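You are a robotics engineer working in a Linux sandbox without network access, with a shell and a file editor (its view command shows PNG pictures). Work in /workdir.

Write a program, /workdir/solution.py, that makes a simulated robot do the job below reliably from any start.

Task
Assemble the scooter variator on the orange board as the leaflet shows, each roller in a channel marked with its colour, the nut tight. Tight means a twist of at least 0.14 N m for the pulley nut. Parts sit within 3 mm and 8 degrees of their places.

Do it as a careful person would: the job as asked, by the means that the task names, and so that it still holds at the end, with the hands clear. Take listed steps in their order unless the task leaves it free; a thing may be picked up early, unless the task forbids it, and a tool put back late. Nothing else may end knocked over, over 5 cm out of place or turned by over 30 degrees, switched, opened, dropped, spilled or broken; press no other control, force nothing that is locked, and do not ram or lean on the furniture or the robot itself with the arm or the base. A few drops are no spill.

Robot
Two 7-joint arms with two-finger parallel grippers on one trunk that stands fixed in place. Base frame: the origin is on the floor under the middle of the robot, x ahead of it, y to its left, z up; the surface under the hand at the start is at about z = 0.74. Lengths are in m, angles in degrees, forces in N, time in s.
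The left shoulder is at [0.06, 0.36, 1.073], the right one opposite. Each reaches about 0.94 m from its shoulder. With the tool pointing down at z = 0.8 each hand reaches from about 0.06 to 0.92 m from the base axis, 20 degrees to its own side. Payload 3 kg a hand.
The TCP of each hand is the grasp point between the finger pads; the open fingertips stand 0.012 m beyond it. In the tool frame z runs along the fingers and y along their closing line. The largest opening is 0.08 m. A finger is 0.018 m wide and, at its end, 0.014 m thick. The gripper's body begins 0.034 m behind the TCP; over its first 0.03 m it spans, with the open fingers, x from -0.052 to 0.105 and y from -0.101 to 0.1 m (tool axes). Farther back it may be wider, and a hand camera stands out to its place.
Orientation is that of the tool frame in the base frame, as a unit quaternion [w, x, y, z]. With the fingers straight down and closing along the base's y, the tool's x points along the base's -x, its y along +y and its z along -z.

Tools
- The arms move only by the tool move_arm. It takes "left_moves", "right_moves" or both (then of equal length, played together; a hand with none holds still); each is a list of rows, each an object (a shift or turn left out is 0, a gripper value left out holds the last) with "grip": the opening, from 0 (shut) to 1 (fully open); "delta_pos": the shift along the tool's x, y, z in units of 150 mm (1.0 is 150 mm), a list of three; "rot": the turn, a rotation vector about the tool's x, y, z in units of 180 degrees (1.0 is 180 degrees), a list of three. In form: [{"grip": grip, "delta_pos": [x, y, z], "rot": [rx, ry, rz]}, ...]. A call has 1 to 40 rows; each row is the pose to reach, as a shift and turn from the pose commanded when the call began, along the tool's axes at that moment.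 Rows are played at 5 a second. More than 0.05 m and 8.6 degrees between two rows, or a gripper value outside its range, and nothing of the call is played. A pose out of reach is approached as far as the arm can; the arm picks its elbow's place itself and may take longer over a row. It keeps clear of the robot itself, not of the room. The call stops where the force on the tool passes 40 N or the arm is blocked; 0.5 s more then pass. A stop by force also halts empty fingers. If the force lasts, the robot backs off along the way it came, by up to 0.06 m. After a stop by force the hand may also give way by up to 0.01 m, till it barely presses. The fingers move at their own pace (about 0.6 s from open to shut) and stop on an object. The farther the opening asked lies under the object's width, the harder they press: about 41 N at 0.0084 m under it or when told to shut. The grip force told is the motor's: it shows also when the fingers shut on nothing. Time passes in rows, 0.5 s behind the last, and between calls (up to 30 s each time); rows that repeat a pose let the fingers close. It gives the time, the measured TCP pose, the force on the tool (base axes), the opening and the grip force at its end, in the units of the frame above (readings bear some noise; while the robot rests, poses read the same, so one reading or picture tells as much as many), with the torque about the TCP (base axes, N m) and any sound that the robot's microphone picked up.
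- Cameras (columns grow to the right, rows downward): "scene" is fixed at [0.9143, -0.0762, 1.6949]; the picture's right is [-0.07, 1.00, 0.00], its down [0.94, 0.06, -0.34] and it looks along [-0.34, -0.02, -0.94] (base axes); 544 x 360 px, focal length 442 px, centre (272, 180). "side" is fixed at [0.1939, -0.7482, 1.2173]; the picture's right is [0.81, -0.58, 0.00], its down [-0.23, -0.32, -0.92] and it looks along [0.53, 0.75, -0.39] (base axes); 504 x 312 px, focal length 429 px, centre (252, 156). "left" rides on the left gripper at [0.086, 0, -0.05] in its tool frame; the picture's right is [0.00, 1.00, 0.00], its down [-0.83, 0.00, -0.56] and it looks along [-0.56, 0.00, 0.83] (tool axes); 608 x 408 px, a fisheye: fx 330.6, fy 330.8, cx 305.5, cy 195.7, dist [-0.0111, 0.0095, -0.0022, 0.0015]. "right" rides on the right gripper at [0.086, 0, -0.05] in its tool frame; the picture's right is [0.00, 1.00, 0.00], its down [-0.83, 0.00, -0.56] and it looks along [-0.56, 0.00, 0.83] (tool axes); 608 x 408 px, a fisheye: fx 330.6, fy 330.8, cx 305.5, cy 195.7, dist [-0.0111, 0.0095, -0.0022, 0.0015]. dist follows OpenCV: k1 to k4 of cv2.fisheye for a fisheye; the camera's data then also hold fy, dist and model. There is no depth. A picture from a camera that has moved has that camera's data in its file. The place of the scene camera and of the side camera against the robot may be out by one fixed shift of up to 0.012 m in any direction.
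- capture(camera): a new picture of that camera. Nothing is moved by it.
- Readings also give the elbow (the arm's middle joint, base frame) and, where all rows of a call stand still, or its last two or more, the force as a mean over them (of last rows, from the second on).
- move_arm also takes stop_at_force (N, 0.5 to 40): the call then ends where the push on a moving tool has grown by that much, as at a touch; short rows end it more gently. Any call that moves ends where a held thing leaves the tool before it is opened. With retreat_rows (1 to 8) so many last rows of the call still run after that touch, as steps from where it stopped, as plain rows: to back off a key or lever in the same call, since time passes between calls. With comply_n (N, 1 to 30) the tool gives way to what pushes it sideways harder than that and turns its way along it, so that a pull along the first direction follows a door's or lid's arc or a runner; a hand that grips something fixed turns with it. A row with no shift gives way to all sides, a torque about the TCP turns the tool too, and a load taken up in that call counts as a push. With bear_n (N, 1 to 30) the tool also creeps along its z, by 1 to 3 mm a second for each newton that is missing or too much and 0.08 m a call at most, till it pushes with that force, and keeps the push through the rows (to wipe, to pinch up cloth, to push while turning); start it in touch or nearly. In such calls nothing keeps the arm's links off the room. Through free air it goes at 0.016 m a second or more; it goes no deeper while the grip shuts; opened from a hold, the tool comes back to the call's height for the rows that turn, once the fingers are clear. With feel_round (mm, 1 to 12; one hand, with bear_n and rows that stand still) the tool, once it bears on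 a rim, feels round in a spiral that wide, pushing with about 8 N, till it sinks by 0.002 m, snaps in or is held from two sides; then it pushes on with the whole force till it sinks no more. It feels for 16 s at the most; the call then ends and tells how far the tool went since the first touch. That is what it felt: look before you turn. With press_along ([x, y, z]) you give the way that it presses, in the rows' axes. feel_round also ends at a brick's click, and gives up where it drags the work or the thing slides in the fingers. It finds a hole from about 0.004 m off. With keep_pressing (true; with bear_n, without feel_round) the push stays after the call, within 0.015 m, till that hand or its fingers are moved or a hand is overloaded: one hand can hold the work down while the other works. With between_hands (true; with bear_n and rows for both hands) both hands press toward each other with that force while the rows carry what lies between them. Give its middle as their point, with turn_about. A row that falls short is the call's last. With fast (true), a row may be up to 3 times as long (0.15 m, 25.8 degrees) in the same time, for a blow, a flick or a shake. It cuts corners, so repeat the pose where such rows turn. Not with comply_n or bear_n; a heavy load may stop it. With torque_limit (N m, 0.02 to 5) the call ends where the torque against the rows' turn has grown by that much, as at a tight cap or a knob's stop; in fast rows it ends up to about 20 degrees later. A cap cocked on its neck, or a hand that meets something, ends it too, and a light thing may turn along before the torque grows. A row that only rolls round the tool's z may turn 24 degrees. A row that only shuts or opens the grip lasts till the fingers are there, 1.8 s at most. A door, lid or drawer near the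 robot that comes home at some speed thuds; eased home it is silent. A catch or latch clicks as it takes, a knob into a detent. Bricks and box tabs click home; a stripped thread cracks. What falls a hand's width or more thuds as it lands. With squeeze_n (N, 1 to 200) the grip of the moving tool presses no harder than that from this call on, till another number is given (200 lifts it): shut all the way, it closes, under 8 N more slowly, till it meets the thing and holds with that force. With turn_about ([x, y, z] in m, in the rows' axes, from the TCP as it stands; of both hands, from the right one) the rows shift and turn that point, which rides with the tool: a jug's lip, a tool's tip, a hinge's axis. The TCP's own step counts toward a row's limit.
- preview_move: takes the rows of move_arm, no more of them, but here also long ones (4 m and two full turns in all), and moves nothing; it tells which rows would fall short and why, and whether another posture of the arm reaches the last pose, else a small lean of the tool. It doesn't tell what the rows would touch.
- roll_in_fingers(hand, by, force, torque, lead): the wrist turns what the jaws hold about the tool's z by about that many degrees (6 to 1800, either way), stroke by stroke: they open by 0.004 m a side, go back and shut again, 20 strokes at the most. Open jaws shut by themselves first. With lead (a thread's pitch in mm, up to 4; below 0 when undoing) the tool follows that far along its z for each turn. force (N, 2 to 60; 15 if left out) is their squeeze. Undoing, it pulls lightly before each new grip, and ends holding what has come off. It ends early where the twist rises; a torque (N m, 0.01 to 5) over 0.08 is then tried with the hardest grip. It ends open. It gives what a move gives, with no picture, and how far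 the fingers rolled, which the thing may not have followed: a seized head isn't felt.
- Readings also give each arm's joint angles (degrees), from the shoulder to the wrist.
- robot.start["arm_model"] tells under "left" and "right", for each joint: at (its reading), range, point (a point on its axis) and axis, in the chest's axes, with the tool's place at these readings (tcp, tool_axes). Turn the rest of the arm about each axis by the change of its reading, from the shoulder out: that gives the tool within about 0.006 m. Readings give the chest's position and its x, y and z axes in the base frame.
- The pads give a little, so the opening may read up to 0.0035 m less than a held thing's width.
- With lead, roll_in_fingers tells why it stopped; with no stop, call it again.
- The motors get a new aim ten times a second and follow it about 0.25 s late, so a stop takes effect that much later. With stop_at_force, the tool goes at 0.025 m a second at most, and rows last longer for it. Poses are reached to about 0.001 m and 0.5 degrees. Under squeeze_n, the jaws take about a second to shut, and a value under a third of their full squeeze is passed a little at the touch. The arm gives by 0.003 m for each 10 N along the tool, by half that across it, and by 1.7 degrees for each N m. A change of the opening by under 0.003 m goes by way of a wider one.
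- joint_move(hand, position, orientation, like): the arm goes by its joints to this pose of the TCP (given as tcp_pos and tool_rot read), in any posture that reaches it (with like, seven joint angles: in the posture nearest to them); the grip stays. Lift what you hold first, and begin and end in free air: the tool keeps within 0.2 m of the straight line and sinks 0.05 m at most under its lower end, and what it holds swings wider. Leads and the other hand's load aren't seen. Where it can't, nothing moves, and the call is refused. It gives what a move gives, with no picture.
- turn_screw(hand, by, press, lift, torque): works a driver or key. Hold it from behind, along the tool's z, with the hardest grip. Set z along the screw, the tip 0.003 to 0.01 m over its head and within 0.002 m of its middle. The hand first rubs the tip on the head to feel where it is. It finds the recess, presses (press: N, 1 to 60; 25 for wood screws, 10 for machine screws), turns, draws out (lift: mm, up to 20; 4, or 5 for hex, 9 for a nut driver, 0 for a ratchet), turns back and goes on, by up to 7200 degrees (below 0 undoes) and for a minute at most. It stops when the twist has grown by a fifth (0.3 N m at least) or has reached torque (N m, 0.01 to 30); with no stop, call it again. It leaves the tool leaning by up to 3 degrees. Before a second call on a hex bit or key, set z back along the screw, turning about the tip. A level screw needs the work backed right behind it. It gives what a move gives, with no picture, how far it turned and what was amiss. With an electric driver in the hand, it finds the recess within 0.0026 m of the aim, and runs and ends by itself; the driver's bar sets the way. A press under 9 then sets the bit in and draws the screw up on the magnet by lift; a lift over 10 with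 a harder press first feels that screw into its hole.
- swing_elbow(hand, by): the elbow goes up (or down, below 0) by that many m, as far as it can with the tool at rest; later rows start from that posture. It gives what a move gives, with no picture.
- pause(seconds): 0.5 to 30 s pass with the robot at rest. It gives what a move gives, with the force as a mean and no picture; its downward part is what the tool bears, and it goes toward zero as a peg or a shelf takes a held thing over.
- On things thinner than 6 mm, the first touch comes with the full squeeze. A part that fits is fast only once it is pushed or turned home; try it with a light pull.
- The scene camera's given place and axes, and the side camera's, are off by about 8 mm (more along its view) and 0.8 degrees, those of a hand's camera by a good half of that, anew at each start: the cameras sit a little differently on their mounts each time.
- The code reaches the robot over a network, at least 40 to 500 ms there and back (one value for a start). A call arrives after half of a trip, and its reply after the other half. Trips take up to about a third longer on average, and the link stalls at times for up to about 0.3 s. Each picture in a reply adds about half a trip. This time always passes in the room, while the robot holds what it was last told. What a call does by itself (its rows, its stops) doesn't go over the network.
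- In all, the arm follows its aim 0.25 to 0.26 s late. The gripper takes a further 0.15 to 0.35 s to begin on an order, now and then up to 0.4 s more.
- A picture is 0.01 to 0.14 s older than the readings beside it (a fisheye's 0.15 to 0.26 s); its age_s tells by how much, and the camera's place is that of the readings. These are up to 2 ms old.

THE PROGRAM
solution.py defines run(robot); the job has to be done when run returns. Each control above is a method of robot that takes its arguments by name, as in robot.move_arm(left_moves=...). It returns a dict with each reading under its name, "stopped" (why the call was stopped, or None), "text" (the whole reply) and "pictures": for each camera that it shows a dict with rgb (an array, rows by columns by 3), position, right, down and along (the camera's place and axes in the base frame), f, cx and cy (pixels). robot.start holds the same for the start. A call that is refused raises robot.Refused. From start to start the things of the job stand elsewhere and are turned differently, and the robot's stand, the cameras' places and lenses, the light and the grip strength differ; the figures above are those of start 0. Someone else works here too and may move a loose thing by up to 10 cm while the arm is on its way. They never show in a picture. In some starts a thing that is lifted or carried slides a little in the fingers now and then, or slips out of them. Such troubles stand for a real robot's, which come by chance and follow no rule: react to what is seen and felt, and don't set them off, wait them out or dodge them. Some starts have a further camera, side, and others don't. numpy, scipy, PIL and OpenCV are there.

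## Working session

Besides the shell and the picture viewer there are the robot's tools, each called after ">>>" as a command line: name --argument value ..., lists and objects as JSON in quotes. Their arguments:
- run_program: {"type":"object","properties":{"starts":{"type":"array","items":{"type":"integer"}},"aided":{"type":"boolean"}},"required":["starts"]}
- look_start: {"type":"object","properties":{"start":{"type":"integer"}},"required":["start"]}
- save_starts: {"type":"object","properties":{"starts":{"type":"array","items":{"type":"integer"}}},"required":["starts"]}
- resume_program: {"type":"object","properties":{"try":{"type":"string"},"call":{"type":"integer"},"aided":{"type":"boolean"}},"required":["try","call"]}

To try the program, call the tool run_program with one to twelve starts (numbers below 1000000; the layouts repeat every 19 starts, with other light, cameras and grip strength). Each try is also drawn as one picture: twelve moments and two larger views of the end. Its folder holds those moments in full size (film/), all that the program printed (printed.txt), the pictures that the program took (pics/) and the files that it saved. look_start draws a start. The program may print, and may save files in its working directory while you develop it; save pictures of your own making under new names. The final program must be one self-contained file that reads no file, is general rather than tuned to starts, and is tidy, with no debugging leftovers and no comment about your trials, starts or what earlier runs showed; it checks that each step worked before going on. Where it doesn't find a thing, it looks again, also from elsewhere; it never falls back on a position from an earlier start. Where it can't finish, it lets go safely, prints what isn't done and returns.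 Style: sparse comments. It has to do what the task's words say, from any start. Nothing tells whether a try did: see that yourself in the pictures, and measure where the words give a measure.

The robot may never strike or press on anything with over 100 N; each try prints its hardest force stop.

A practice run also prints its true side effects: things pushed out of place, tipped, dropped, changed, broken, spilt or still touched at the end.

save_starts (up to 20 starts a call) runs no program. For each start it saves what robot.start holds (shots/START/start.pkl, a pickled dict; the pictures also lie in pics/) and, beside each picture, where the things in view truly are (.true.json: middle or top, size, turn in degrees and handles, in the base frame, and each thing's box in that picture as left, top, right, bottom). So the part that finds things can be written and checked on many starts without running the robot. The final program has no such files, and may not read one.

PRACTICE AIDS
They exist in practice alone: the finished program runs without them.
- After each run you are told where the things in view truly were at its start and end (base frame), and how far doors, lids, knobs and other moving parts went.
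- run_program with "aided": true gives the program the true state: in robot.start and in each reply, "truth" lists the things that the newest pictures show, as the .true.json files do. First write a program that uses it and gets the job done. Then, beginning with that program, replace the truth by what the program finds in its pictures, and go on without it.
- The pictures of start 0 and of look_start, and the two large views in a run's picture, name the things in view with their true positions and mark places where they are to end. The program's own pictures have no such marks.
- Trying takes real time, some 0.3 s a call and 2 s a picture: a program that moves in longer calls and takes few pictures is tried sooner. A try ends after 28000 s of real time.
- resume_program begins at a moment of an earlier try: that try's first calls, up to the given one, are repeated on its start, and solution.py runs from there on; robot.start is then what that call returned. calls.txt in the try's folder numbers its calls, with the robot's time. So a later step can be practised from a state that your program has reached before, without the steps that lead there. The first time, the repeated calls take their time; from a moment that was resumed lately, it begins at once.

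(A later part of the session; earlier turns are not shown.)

```bash
cd /workdir/dev; cat src/6_finding.py src/7_plans.py
```

```text
# ---------------------------------------------------------------- finding

LIKELY, CERTAIN = 0.45, 0.58


@lru_cache(maxsize=None)
def orientations(kind, tilted):
    """The ways in which a part can lie flat, or if tilted, all its ways to lie."""
    step = min(np.degrees(3 * MM / kind.shape.radius), 15) * (1.5 if tilted else 1)
    faces = kind.faces
    if tilted:
        slopes = np.arange(step, 20 if kind is RAMP_PLATE else 180, step)
        faces = [turn(Z, yaw) @ turn(X, slope) @ -Z
                 for slope in slopes for yaw in np.arange(0, 360, step / np.sin(np.radians(slope)))]
    kept, alike = [], kind.symmetries[:, :3, :3]
    known = np.zeros((0, 9))
    for face, yaw in product(faces, np.arange(0, 360, step)):
        R = turn(Z, yaw) @ (FLIP if face[2] > 0.999 else swing(face, -Z))
        if not kept or (known @ R.ravel()).max() < 1 + 2 * np.cos(np.radians(0.7 * step)):
            kept.append(R)
            known = np.vstack([known, (R @ alike).reshape(-1, 9)])
    return [frame(R, (0, 0, -(kind.shape.sparse_cloud @ R[2]).min())) for R in kept]


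def identify(kind, place, views, others, tilted=False, heights=None):
    """The best fit of a part of that kind near the place, with its underside at one of the heights."""
    if heights is None:
        heights = TABLE + MM * np.array((0, 5, 10) if tilted else (0, 12, 21) if len(kind.faces) < 3 else (0, 12))
    poses = [shifted(pose, (*place[:2], heights[0])) for pose in orientations(kind, tilted)]
    shifts = level_shifts(0.024 if kind is DRIVE_SLEEVE else 0.015, 1.5 * MM, heights - heights[0])
    starts = scan(kind.shape, poses, shifts, views, others)
    return best_fit(kind.shape, starts, views, others, widths=(8, 6) * (kind is RAMP_PLATE) + (4, 2.5, 1.5, 1.5))


def has_colour(kind, pose, views, others):
    points = apply(pose, kind.shape.sparse_cloud * 0.85)
    colours = np.vstack([view.colours(points)[view.sees(points, others)] for view in views] + [np.ones(3)])
    red, green, blue = (colours / (colours.sum(1, keepdims=True) + 1)).T
    shares = {"blue": np.mean(blue > red + 0.08), "yellow": np.mean((green > blue + 0.17) & (green > 0.355)),
              "plain": np.mean((np.abs(blue - red) < 0.3) & (blue < red + 0.08)) / 2}
    return kind.tint is None or shares[kind.tint] >= max(0.2, *shares.values())


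def rests_on(support, shape, pose):
    core = apply(pose, shape.sparse_cloud * 0.75)
    sunk = np.mean(core[:, 2] < support.under(core, 1) - 3 * MM)
    return sunk < 0.1 and support.room(apply(pose, shape.sparse_cloud), 3) < 5 * MM


def recognise(place, views, others, kinds, support=None, **options):
    """The part that fits best near the place, and how well it fits."""
    best, found, fits = Fit(np.eye(4)), None, {}
    for kind in kinds if views else ():
        if kind.shape not in fits:
            fits[kind.shape] = identify(kind, place, views, others, **options)
        fit = fits[kind.shape]
        if (fit.evidence > best.evidence and fit.count > 50 and has_colour(kind, fit.pose, views, others)
                and (support is None or rests_on(support, kind.shape, fit.pose))):
            best, found = fit, Part(kind, kind.tidy(fit.pose))
    return found, best.quality


def covers(parts, place):
    clouds = [apply(part.pose, part.shape.sparse_cloud) for part in parts]
    return any(np.linalg.norm(cloud[:, :2] - place[:2], axis=1).min() < 7 * MM for cloud in clouds)


def sort_channels(pulley, views):
    """The bearings of the channels, from the yellowest mark to the bluest."""
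    marks = np.array([(pulley @ frame(turn(Z, yaw)) @ MARK)[:3, 3] for yaw in SIXTHS])
    blueness = []
    for view in views:
        colours = view.colours(marks)
        hidden = ~view.sees(marks + 0.5 * MM * Z, [Body(PULLEY, pulley)])
        blueness.append(np.ma.array((colours[:, 2] - colours[:, 0]) / (colours.sum(1) + 30), mask=hidden))
    return np.array(SIXTHS)[np.argsort(np.ma.median(np.ma.array(blueness), 0).filled(0))]


def find_board(views, others):
    sheet = Sheet(*WORKSPACE, 4 * MM)
    layers = []
    for view in views:
        uv, seen = sheet.pixels(view, BOARD_TOP, others)
        image = view.sample(uv).astype(np.float32)
        layers.append(np.ma.array((image[..., 0] - image[..., 1]) / (image.sum(2) + 30), mask=seen == 0))
    orange = np.ma.median(np.ma.array(layers), 0).filled(0).astype(np.float32)
    found = []
    for yaw in range(-24, 25, 3):
        u, v = (grid(*[np.arange(-90, 91) * sheet.step / MM] * 2, [0]) @ turn(Z, yaw)).T[:2].reshape(2, 181, 181)
        outside = np.maximum(np.abs(u) - BOARD_CORNERS[0][0], np.abs(v) - BOARD_CORNERS[0][1])
        match = cv2.filter2D(orange, -1, (-np.sign(outside) * (np.abs(outside) < 20)).astype(np.float32))
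        found += [(score, frame(turn(Z, yaw), (*xy, BOARD_TOP))) for xy, score in sheet.peaks(match, 0.1, 1)]
    start = max(found, key=lambda item: item[0])[1]
    return refine(BOARD, start, views, others, widths=(8, 5, 3, 2), spread=np.array([0.01, 0.01, 1e-4, 1e-4, 1e-4, 0.1]))


def off_board(board, points):
    """How far the points lie outside the board's outline."""
    return (np.abs(apply(inverse(board), points)[..., :2]) - np.array(BOARD_CORNERS[0]) * MM).max(-1)


def spot(views, terrain, known, board, area, count):
    """The places where something small and unknown stands out in most views; the clearest, near the board, first."""
    sheet = Sheet(*area, 2 * MM)
    points = grid(sheet.xs, sheet.ys, [BOARD_TOP + 3 * MM])
    neutral = (np.indices(sheet.shape).sum(0) % 2 * 255).astype(np.uint8)[..., None]
    total, weights = 0, 5
    for view in views:
        uv, seen = sheet.pixels(view, points[0, 2], known)
        image = view.sample(uv, cv2.GaussianBlur(view.rgb, (0, 0), 0.7))
        usual = cv2.medianBlur(np.where(seen[..., None], image, neutral), 31).astype(np.float32)
        change = np.log(image + np.float32(15)) - np.log(usual + 15)
        light = change.mean(2)
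        contrast = np.hypot(np.linalg.norm(change - light[..., None], axis=2), 0.4 * light)
        rays = view.eye - points
        for height in (0.05, 0.065, 0.085, 0.11):
            passing = points + rays * height / rays[:, 2:]
            seen *= (terrain.under(passing, 1) < passing[:, 2] - 0.012).reshape(sheet.shape)
        weight = seen / np.linalg.norm(rays, axis=1).reshape(sheet.shape) ** 4
        total += weight * np.sqrt(cv2.GaussianBlur(np.minimum(contrast, 0.6) * seen, (0, 0), 2.5))
        weights += weight
    prior = np.interp(terrain.under(points, 1) - TABLE, (0.025, 0.03, 0.065, 0.07), (1, 0.6, 0.6, 0))
    prior *= np.interp(off_board(board, points), (0.08, 0.22), (1, 0.5))
    salience = (total / weights * prior.reshape(sheet.shape)).astype(np.float32)
    return [np.append(xy, points[0, 2]) for xy, _ in sheet.peaks(salience, 0.01, count)]


# ---------------------------------------------------------------- planning

SLACK = 6 * MM
APPROACHES = ((14 * MM, 4, 0.0), (9 * MM, 2, 0.8), (4.5 * MM, 1, 2.5))


class Plan:
    """A grip on a part: the tool's pose in the part's frame, the width held, and the opening on the way there."""

    def __init__(self, cost, arm, part, grip, width, opening):
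        self.cost, self.arm, self.part, self.grip = cost, arm, part, grip
        self.width, self.opening = width, opening


def pickups(arm, part, terrain, seating):
    """The grips that the arm can reach without touching anything, with their costs, the plainest first."""
    grips, widths, costs, seats = part.kind.grips
    tools = part.pose @ grips
    costs = costs + arm.strain(tools) + 4 * np.abs(tools[:, 2, 1])
    if distance(arm.aim, part.pose) < 0.09:
        costs += np.minimum(np.linalg.norm(tools[:, :3, :3] - arm.aim[:3, :3], axis=(1, 2)) * 3, 1.5)
    costs[(lean(tools) > 58) | (np.abs(tools[:, 2, 1]) > 0.6) | (seating & ~seats)] = np.inf
    for k in np.argsort(costs)[:np.isfinite(costs).sum()]:
        if terrain.clearance(tools[k], widths[k] + APPROACHES[-1][0], 1) > 0.6 * MM:
            extra, penalty = next((extra, penalty) for extra, margin, penalty in APPROACHES
                                  if terrain.clearance(tools[k], widths[k] + extra, margin) > 0.6 * MM)
            yield costs[k], penalty, grips[k], widths[k], widths[k] + extra


def release_height(tool, width, terrain):
    """How far over the tool's pose the fingers have room to open."""
    return max(0, 0.5 * MM - min(terrain.clearance(tool, gap, 1) for gap in (width, width + SLACK)))


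def delivery(arm, kind, grip, width, pulley, seats, terrain, spare=0.0):
    """The best way to a seat with that grip: its cost, the part's pose in the seat, and the seat."""
    best = np.inf, None, None
    for seat in seats:
        goals = seat.pose @ kind.symmetries
        tools = pulley @ goals @ grip
        costs = arm.strain(tools) + np.abs(arm.twist(tools)) / 300
        costs[lean(goals @ grip) > kind.steepest] = np.inf
        for k in np.argsort(costs):
            if costs[k] >= best[0]:
                break
            lift = release_height(tools[k], width, terrain)
            if lift < kind.drop - spare and costs[k] + lift / 0.006 < best[0]:
                best = costs[k] + lift / 0.006, goals[k], seat
    return best


def seating_plan(arm, part, terrain, pulley, seats):
    best, known = None, {}
    for cost, penalty, grip, width, opening in pickups(arm, part, terrain, seating=True):
        if best and cost >= best.cost - min(found[0] for found in known.values()) + 1:
            break
        key = np.round(np.append(grip[2], np.hypot(*grip[:2, 3])) if part.kind.round else grip, 4) + 0.0
        if key.tobytes() not in known:
            known[key.tobytes()] = delivery(arm, part.kind, grip, width, pulley, seats, terrain, spare=1.1 * MM)
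        more, _, seat = known[key.tobytes()]
        if seat and (not best or cost + penalty + more < best.cost):
            best = Plan(cost + penalty + more, arm, part, grip, width, opening)
    return best


def free_spot(terrain, near):
    """A level place with room for the hand all round, in easy reach of both arms."""
    spots = grid(span(0.42, 0.66, 0.02), span(-0.3, 0.3, 0.02), [0])
    spots[:, 2] = terrain.under(spots, 1)
    level = terrain.under(spots, 30) - np.min([terrain.under(spots + by, 1) for by in level_shifts(0.03, 0.03)], 0) < MM
    crowded = sum(terrain.under(spots, reach) > spots[:, 2] + height for reach, height in ((60, 0.002), (100, 0.03), (135, 0.03)))
    return spots[np.argmin(np.linalg.norm(spots - near, axis=1) + crowded + 10 * ~level)]


def set_down(arm, kind, grip, width, spot, terrain):
    """The best way to put a part down with that grip: its cost, and the part's pose at the release."""
    tools = np.array([frame(arm.twisted(spot, twist)[:3, :3] @ turn(Y, tilt), spot)
                      for twist in range(-90, 91, 45) for tilt in range(-30, 56, 5)])
    goals = tools @ inverse(grip)
    below = -goals[:, 2, :3]
    askew, unwanted = (np.degrees(np.arccos(np.clip((below @ faces.T).max(1), -1, 1))) for faces in (kind.faces, kind.wanted))
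    costs = arm.strain(tools) / 2 + askew / 10 + 8 * (unwanted > askew + 1)
    costs[askew > (8 if kind.round or kind is RAMP_PLATE else 30)] = np.inf
    for k in np.argsort(costs)[:np.isfinite(costs).sum()]:
        goal = frame(goals[k, :3, :3], spot)
        goal = shifted(goal, (spot[2] + 0.5 * MM - apply(goal, kind.shape.sparse_cloud)[:, 2].min()) * Z)
        lift = release_height(goal @ grip, width, terrain)
        if lift < 2 * MM:
            return costs[k], shifted(goal, lift * Z)
    return np.inf, None


def staging_plan(arm, part, terrain):
    """For a part that no grip would take to its seat: a way to a free spot, the right way up if it can be."""
    best, spot = None, free_spot(terrain, part.place)
    for cost, penalty, grip, width, opening in islice(pickups(arm, part, terrain, seating=False), 400):
        if best and cost >= best.cost:
            break
        more, goal = set_down(arm, part.kind, grip, width, spot, terrain)
        if goal is not None and (not best or cost + penalty + more < best.cost):
            best = Plan(cost + penalty + more, arm, part, grip, width, opening)
    return best


def route(arm, target, gap, terrain):
    """A way to the target that rises no higher than it must."""
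    poses = arm.sweep(arm.aim, target)
    heights = np.array([pose[2, 3] + max(0, 0.012 - terrain.clearance(pose, gap, 12, arm.load)) for pose in poses])
    heights[1:] = np.maximum(heights[1:], heights[:-1])
    heights[:-1] = np.maximum(heights[1:], heights[:-1])
    heights = np.minimum(np.maximum.accumulate(heights), np.maximum.accumulate(heights[::-1])[::-1])
    return [shifted(pose, (z - pose[2, 3]) * Z) for pose, z in zip(poses, heights)] + [target]


def viewpoint(arm, place, terrain, earlier=(), reach=0.17, near=None, twists=range(-135, 136, 15), tilts=(-25, -12, 0, 15, 30)):
    """A tool pose from which the camera sees the place, from another side than the earlier eyes did."""
    sight = arm.mount[:3, :3] @ turn(X, -18 if arm.load and arm.load.kind is RAMP_PLATE else 0) @ Z
    inward = unit((arm.shoulder - place) * (1, 1, 0))
    tools = np.array([shifted(T, inward * back - T[:3, :3] @ (arm.mount[:3, 3] + sight * reach * farther))
                      for twist, tilt in product(twists, tilts) for T in [arm.twisted(place, twist) @ frame(turn(Y, tilt))]
                      for farther, back in product((1, 1.3, 1.7), (0, 0.04, 0.08))])
    cameras = tools @ arm.mount
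    eyes = cameras[:, :3, 3]
    seen = np.einsum("nij,ni->nj", cameras[:, :3, :3], place - eyes)
    costs = arm.strain(tools) + np.linalg.norm(seen, axis=1) / reach * 3 + angle(place - eyes, tools[:, :3, :3] @ sight) / 15
    costs += np.abs(arm.twist(tools) - arm.twist(arm.aim if near is None else near)) / 90
    costs[np.abs(np.degrees(np.arctan2(seen[:, 1], seen[:, 2])) - 7) > 19] = np.inf
    for eye in earlier:
        costs += np.maximum(40 - angle(eyes - place, eye - place), 0) / 6
    for k in np.argsort(costs)[:np.isfinite(costs).sum()]:
        if terrain.clearance(tools[k], OPEN, 12, arm.load) > 0.012 and not terrain.shades(place + 8 * MM * Z, eyes[k]):
            return tools[k]
    raise Trouble("there is no clear view of the place")
```

```bash
cd /workdir/dev; cat src/8_bench.py
```

```text
# ---------------------------------------------------------------- the bench

# The camera's x, y and z and the hand's tilt, for the left arm; the second and third pair serve for stereo.
SURVEY = ((0.42, 0.10, 1.05, 20), (0.42, 0.36, 1.05, 20), (0.66, 0.42, 1.10, 10), (0.66, 0.34, 1.10, 10),
          (0.58, 0.14, 1.09, -10), (0.58, 0.06, 1.09, -10), (0.62, 0.10, 1.05, 20))
SURVEY_SHIFTS = 0, 0.03, -0.03, 0.06, 0.015, -0.015, 0.045
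# The wrist's twist and the hand's tilt.
CALIBRATION = ((-120, 20), (-45, -22), (45, 25), (120, -10), (100, 20), (15, -22), (-60, 22), (-105, -12),
               (-15, 28), (60, -20), (120, 8), (0, 0), (-120, 0), (-45, -22), (45, 25))
TALLEST_PART = TABLE + 0.058


class Lead:
    """A place that may hold a part of one of those kinds."""

    def __init__(self, place, kinds, promise):
        self.place, self.kinds, self.promise, self.looks = place, kinds, promise, 0


class Bench:
    """What stands where, and the ways to find out."""

    def __init__(self, robot):
        self.arms = [Arm(robot, side) for side in ("left", "right")]
        self.ground = np.full(FLOOR_PLAN.shape, TABLE, np.float32)
        self.pulley = self.board = None
        self.loose, self.steps, self.phantoms = [], [], []
        self.surveys = 0
        self.nut_tight = False

    @property
    def seats(self):
        return [seat for step in self.steps for seat in step]

    def missing(self):
        known = self.loose + [arm.load for arm in self.arms if arm.load]
        return Counter(seat.kind for seat in self.seats if not seat.filled) - Counter(part.kind for part in known)

    def bodies(self, without=None):
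        fixed = [Body(shape, pose) for shape, pose in ((PULLEY, self.pulley), (BOARD, self.board)) if pose is not None]
        seated = [Part(seat.kind, self.pulley @ seat.pose) for seat in self.seats if seat.filled]
        return fixed + seated + [part for part in self.loose if part is not without]

    def with_board(self, ground):
        if self.board is None:
            return ground
        rows, columns = cells(apply(self.board, np.c_[BOARD_CORNERS, np.zeros(4)] * MM))
        outline = np.c_[columns, rows].astype(np.int32)
        return np.maximum(ground, cv2.fillConvexPoly(np.zeros_like(ground), outline, BOARD_TOP))

    def terrain(self, without=None, floor=0.0):
        return Terrain(self.with_board(self.ground), self.bodies(without), floor)

    def support(self):
        """What a loose part may lie on."""
        bodies = [Body(STAND, self.pulley), Body(BOARD, self.board)] + self.loose
        return Terrain(self.with_board(np.full_like(self.ground, TABLE)), bodies)

    def add(self, part):
        """Notes a loose part, and takes its blurred image out of the background."""
        if all(distance(part.pose, body.pose) > (0.012 if body.shape is part.shape else 0.005) for body in self.bodies()):
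            self.loose.append(part)
            points = apply(part.pose, part.shape.sparse_cloud)
            low, high = cells(points.min(0) - 0.02), cells(points.max(0) + 0.02)
            patch = self.ground[low[0]:high[0], low[1]:high[1]]
            patch[patch < points[:, 2].max() + 0.008] = TABLE

    # ---- moving about

    def park(self, arm):
        arm.follow(route(arm, arm.rest, arm.gap, self.terrain(floor=TALLEST_PART)))
        if arm.cramped:
            arm.straighten()

    def travel(self, arm, target, gap=None):
        for other in self.arms:
            if other is not arm and distance(other.pose, other.rest) > 0.03:
                self.park(other)
        if arm.cramped and not arm.load and distance(arm.pose, target) > 0.1:
            self.park(arm)
        floor = TALLEST_PART if not arm.load and np.linalg.norm((target - arm.aim)[:2, 3]) > 0.08 else 0.0
        arm.go(route(arm, target, max(arm.gap, gap or 0), self.terrain(floor=floor)), gap=gap)

    def arm_for(self, place):
        """The arm that holds something, or else the nearer one, with a preference for the one at work."""
        return min(self.arms, key=lambda arm: np.linalg.norm(place - arm.shoulder) - 9 * bool(arm.load)
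                   - 0.1 * (distance(arm.pose, arm.rest) > 0.03))

    def glance(self, arm, place, earlier=(), **options):
        target = viewpoint(arm, place, self.terrain(floor=TALLEST_PART), earlier, **options)
        self.travel(arm, target, None if arm.load else 0)
        return arm.look()

    def glances(self, place, count, known=(), **options):
        """So many new views of the place from different sides, as far as they can be had."""
        views, arm = [], self.arm_for(place)
        for _ in range(count):
            try:
                views.append(self.glance(arm, place, [view.eye for view in [*known, *views]], **options))
            except Trouble as trouble:
                if trouble.place is not None:
                    raise
        return views

    # ---- the pulley

    @property
    def hub(self):
        return apply(self.pulley, 0.085 * Z)

    def set_pulley(self, pose):
        """Of the three poses that differ only in the stand, takes the one nearest to the last."""
        if self.pulley is not None:
            pose = min((pose @ frame(turn(Z, yaw)) for yaw in THIRDS), key=lambda p: twist_between(p, self.pulley))
        self.pulley = pose

    def occluders(self, view):
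        held = [Body(arm.load.shape, view.tool @ arm.load.pose) for arm in self.arms if arm.load]
        return [body for body in self.bodies() if body.shape is not PULLEY] + held

    def refit_pulley(self, view):
        """Corrects the pulley's pose by this view, and tells whether it showed the pulley where it was."""
        fit = refine(PULLEY, self.pulley, [view], self.occluders(view), widths=(5, 4, 2.5, 1.5, 1.5),
                     spread=np.array([2 * MM] * 3 + [0.01, 0.01, 0.02]))
        if fit.quality < 0.5 or fit.count < 80:
            return False
        self.pulley = fit.pose
        return True

    def find_pulley_again(self):
        riders = [Rider(seat.kind.shape, seat.pose) for seat in self.seats if seat.filled]
        shape = Shape(PULLEY.solids + riders, [PULLEY.edges], PULLEY.barrels)
        views = []
        for reach in (0.2, 0.28, 0.2, 0.28):
            views.append(self.glance(self.arm_for(self.hub), self.hub, [view.eye for view in views], reach=reach))
            if self.refit_pulley(views[-1]):
                return
            fit = find_pulley(views[-1:], nearby(self.hub, 0.2), shape)
            if fit.quality > LIKELY:
                self.set_pulley(fit.pose)
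        raise Trouble("the pulley can't be made out")

    def calibrate(self, arm):
        """Finds how the arm's camera is mounted, from views of the pulley; returns those views."""
        views, poses = [], []
        for twist, tilt in CALIBRATION:
            try:
                view = self.glance(arm, self.hub, reach=0.19, twists=[twist, twist * 0.8], tilts=[tilt, tilt * 0.6])
            except Trouble:
                continue
            fit = find_pulley([view], nearby(self.hub, 0.16))
            if fit.quality < 0.55:
                continue
            self.set_pulley(fit.pose)
            views, poses = views + [view], poses + [self.pulley]
            while len(views) >= 4:
                mount, pulley, error, doubt = calibrate(arm.mount, views, poses)
                if error < 1.3 and doubt < 0.8 * MM:
                    arm.mount[:], arm.calibrated, self.pulley = mount, True, pulley
                    return views
                if error < 1.3:
                    break
                views, poses = views[1:], poses[1:]
        raise Trouble(f"the {arm.side} camera's views of the pulley don't agree")

    # ---- the loose parts

    def survey(self):
        """Looks over the whole table afresh, each time from a little elsewhere."""
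        if self.surveys == len(SURVEY_SHIFTS):
            raise Stuck("not everything was found on the table")
        views, pairs, shift = [], [], SURVEY_SHIFTS[self.surveys]
        self.surveys += 1
        for arm in self.arms:
            for x, y, z, tilt in SURVEY:
                R = attitude(0, tilt)
                self.travel(arm, frame(R, (x - abs(shift), y * arm.sign + shift, z) - R @ arm.mount[:3, 3]), 0)
                views.append(arm.look())
            pairs += [views[-5:-3][::-arm.sign], views[-3:-1][::-arm.sign]]
        if not self.steps:
            fit = find_pulley(views)
            if fit.quality < 0.25:
                raise Trouble("the pulley wasn't found")
            self.pulley = fit.pose
            self.ground = background(pairs, self.pulley)
            close = [view for arm in self.arms if not arm.calibrated for view in self.calibrate(arm)]
            if refine(PULLEY, self.pulley, views, widths=(1.5,)).quality < 0.3:
                raise Trouble("the pulley was moved during the survey")
            self.steps = make_seats(sort_channels(self.pulley, views + close))
            views += close
        else:
            self.find_pulley_again()
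        self.ground = background(pairs, self.pulley)
        self.board = find_board(views, [Body(PULLEY, self.pulley)]).pose
        self.search(views, WORKSPACE, 45)

    def close_views(self, place, views, fresh):
        """Two close views of the place from different sides; new ones are taken if need be, and kept in views."""
        near = [view for view in clearest(views, place, 8, self.bodies()) if np.linalg.norm(view.eye - place) < 0.225]
        known = near[:1] + [view for view in near[1:] if angle(view.eye - place, near[0].eye - place) > 25][:1]
        taken = self.glances(place, 2 if fresh else 2 - len(known), known)
        views += taken
        return (known + taken)[-2:] if len(known + taken) > 1 else clearest(views, place, 2, self.bodies())

    def still_there(self, part, views):
        others = self.bodies(without=part)
        views = [view for view in clearest(views, part.place, 2, others) if np.linalg.norm(view.eye - part.place) < 0.4]
        fit = refine(part.shape, part.pose, views, others, widths=(2.5, 1.5), spread=LOOSE / 10)
        return fit.count < 40 or fit.quality > LIKELY

    def leads(self, views, area, count):
        """Places in the area that may hold a part, each with how well one fits there in these views."""
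        others, support = self.bodies(), self.support()
        places = [*apply(self.board, HOLDERS), *spot(views, self.terrain(), [Body(PULLEY, self.pulley)], self.board, area, count)]
        places = [(place, KINDS[1:]) for place in places if ((area[0] < place[:2]) & (place[:2] < area[1])).all()]
        if RAMP_PLATE in self.missing():
            places[:0] = [(place, [RAMP_PLATE]) for place in find_discs(views, 58.5 * MM, BOARD_TOP + 3 * MM, 3, area)]
        leads, likely = [], list(self.loose)
        for place, kinds in places:
            if not covers(likely, place):
                part, quality = recognise(place, clearest(views, place, 2, others), others, kinds, support)
                leads.append(Lead(part.place if quality > LIKELY else place, kinds, max(quality, 0.36)))
                likely += [part] * bool(quality > CERTAIN)
        return leads

    def search(self, views, area, count):
        """Looks closely at whatever stands out in the area, the likeliest first, till no part is missing."""
        self.loose = [part for part in self.loose if self.still_there(part, views)]
        leads = self.leads(views, area, count) if self.missing() else []
        for _ in range(count):
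            leads = [lead for lead in leads if not covers(self.loose, lead.place)]
            if not leads or not self.missing():
                break
            lead = max(leads, key=lambda lead: (min(lead.promise, 0.55), -lead.place[1]))
            close = self.close_views(lead.place, views, fresh=lead.looks > 0)
            options = lead.place, close, self.bodies()
            part, quality = recognise(*options, lead.kinds, self.support())
            if lead.looks and quality < CERTAIN:
                tilted = recognise(*options, [kind for kind in lead.kinds if kind in self.missing()], self.support(), tilted=True)
                part, quality = max((part, quality), tilted, key=lambda guess: guess[1])
            trusted = lead.looks and part and part.kind in self.missing() and not covers(self.phantoms, part.place)
            if quality > (0.5 if trusted else CERTAIN):
                self.add(part)
            lead.promise, lead.looks = (max(quality, 0.3) + min(lead.promise, CERTAIN)) / 2 - 0.02, lead.looks + 1
            if lead.looks == 2:
                leads.remove(lead)

    def look_around(self, place, seats):
        """Finds out what has changed round the place."""
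        if np.linalg.norm((place - self.pulley[:3, 3])[:2]) < 0.11 and seats[0].kind in self.missing():
            self.inspect(seats, place)
            if seats[0].kind not in self.missing():
                return
        middle = np.array([*place[:2], BOARD_TOP])
        views = self.glances(middle, 3, reach=0.27)
        if np.linalg.norm((middle - self.pulley[:3, 3])[:2]) < 0.2:
            self.find_pulley_again()
        if views:
            self.search(views, nearby(middle, 0.14), 10)

    # ---- the seats

    def is_seated(self, seat, views):
        kind, pose, others = seat.kind, self.pulley @ seat.pose, self.bodies()
        starts = [pose @ frame(turn(Z, yaw)) for yaw in (range(0, 60, 10) if kind is PULLEY_NUT else [0])]
        fit = best_fit(kind.shape, starts, views, others, widths=(3, 2, 1.5), spread=np.array([MM] * 3 + [0.03] * 3))
        return (fit.quality > (0.56 if len(views) == 1 else 0.5) and fit.count > 18 * len(views)
                and distance(fit.pose, pose) < 2.2 * MM and has_colour(kind, fit.pose, views, others)
                and (kind is not PULLEY_NUT or self.nut_tight))

    def inspect(self, seats, place):
        """After a part has left the fingers over the pulley: sees whether it is in a seat, or lies on the pulley."""
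        self.find_pulley_again()
        middle = self.hub
        views = self.glances(middle, 3, tilts=(15, 30))
        for seat in seats:
            if not seat.filled and seat.kind in self.missing() and views:
                seat.filled = self.is_seated(seat, views)
        kind, best = seats[0].kind, (None, LIKELY)
        spots = middle + level_shifts(0.05, 0.025)
        spots = spots[np.linalg.norm(spots - middle, axis=1) < 0.06]
        for guess in spots[np.argsort(np.linalg.norm((spots - place)[:, :2], axis=1))]:
            if kind in self.missing() and views and best[1] < CERTAIN:
                heights = self.pulley[2, 3] + MM * np.array((76, 83, 90, 100) if self.steps[4][0].filled else (51, 58, 65, 72))
                found = [recognise(guess, views, self.bodies(), [kind], tilted=tilted, heights=heights) for tilted in (False, True)]
                best = max(best, *found, key=lambda item: item[1])
        if best[0] and kind in self.missing():
            self.add(best[0])
```

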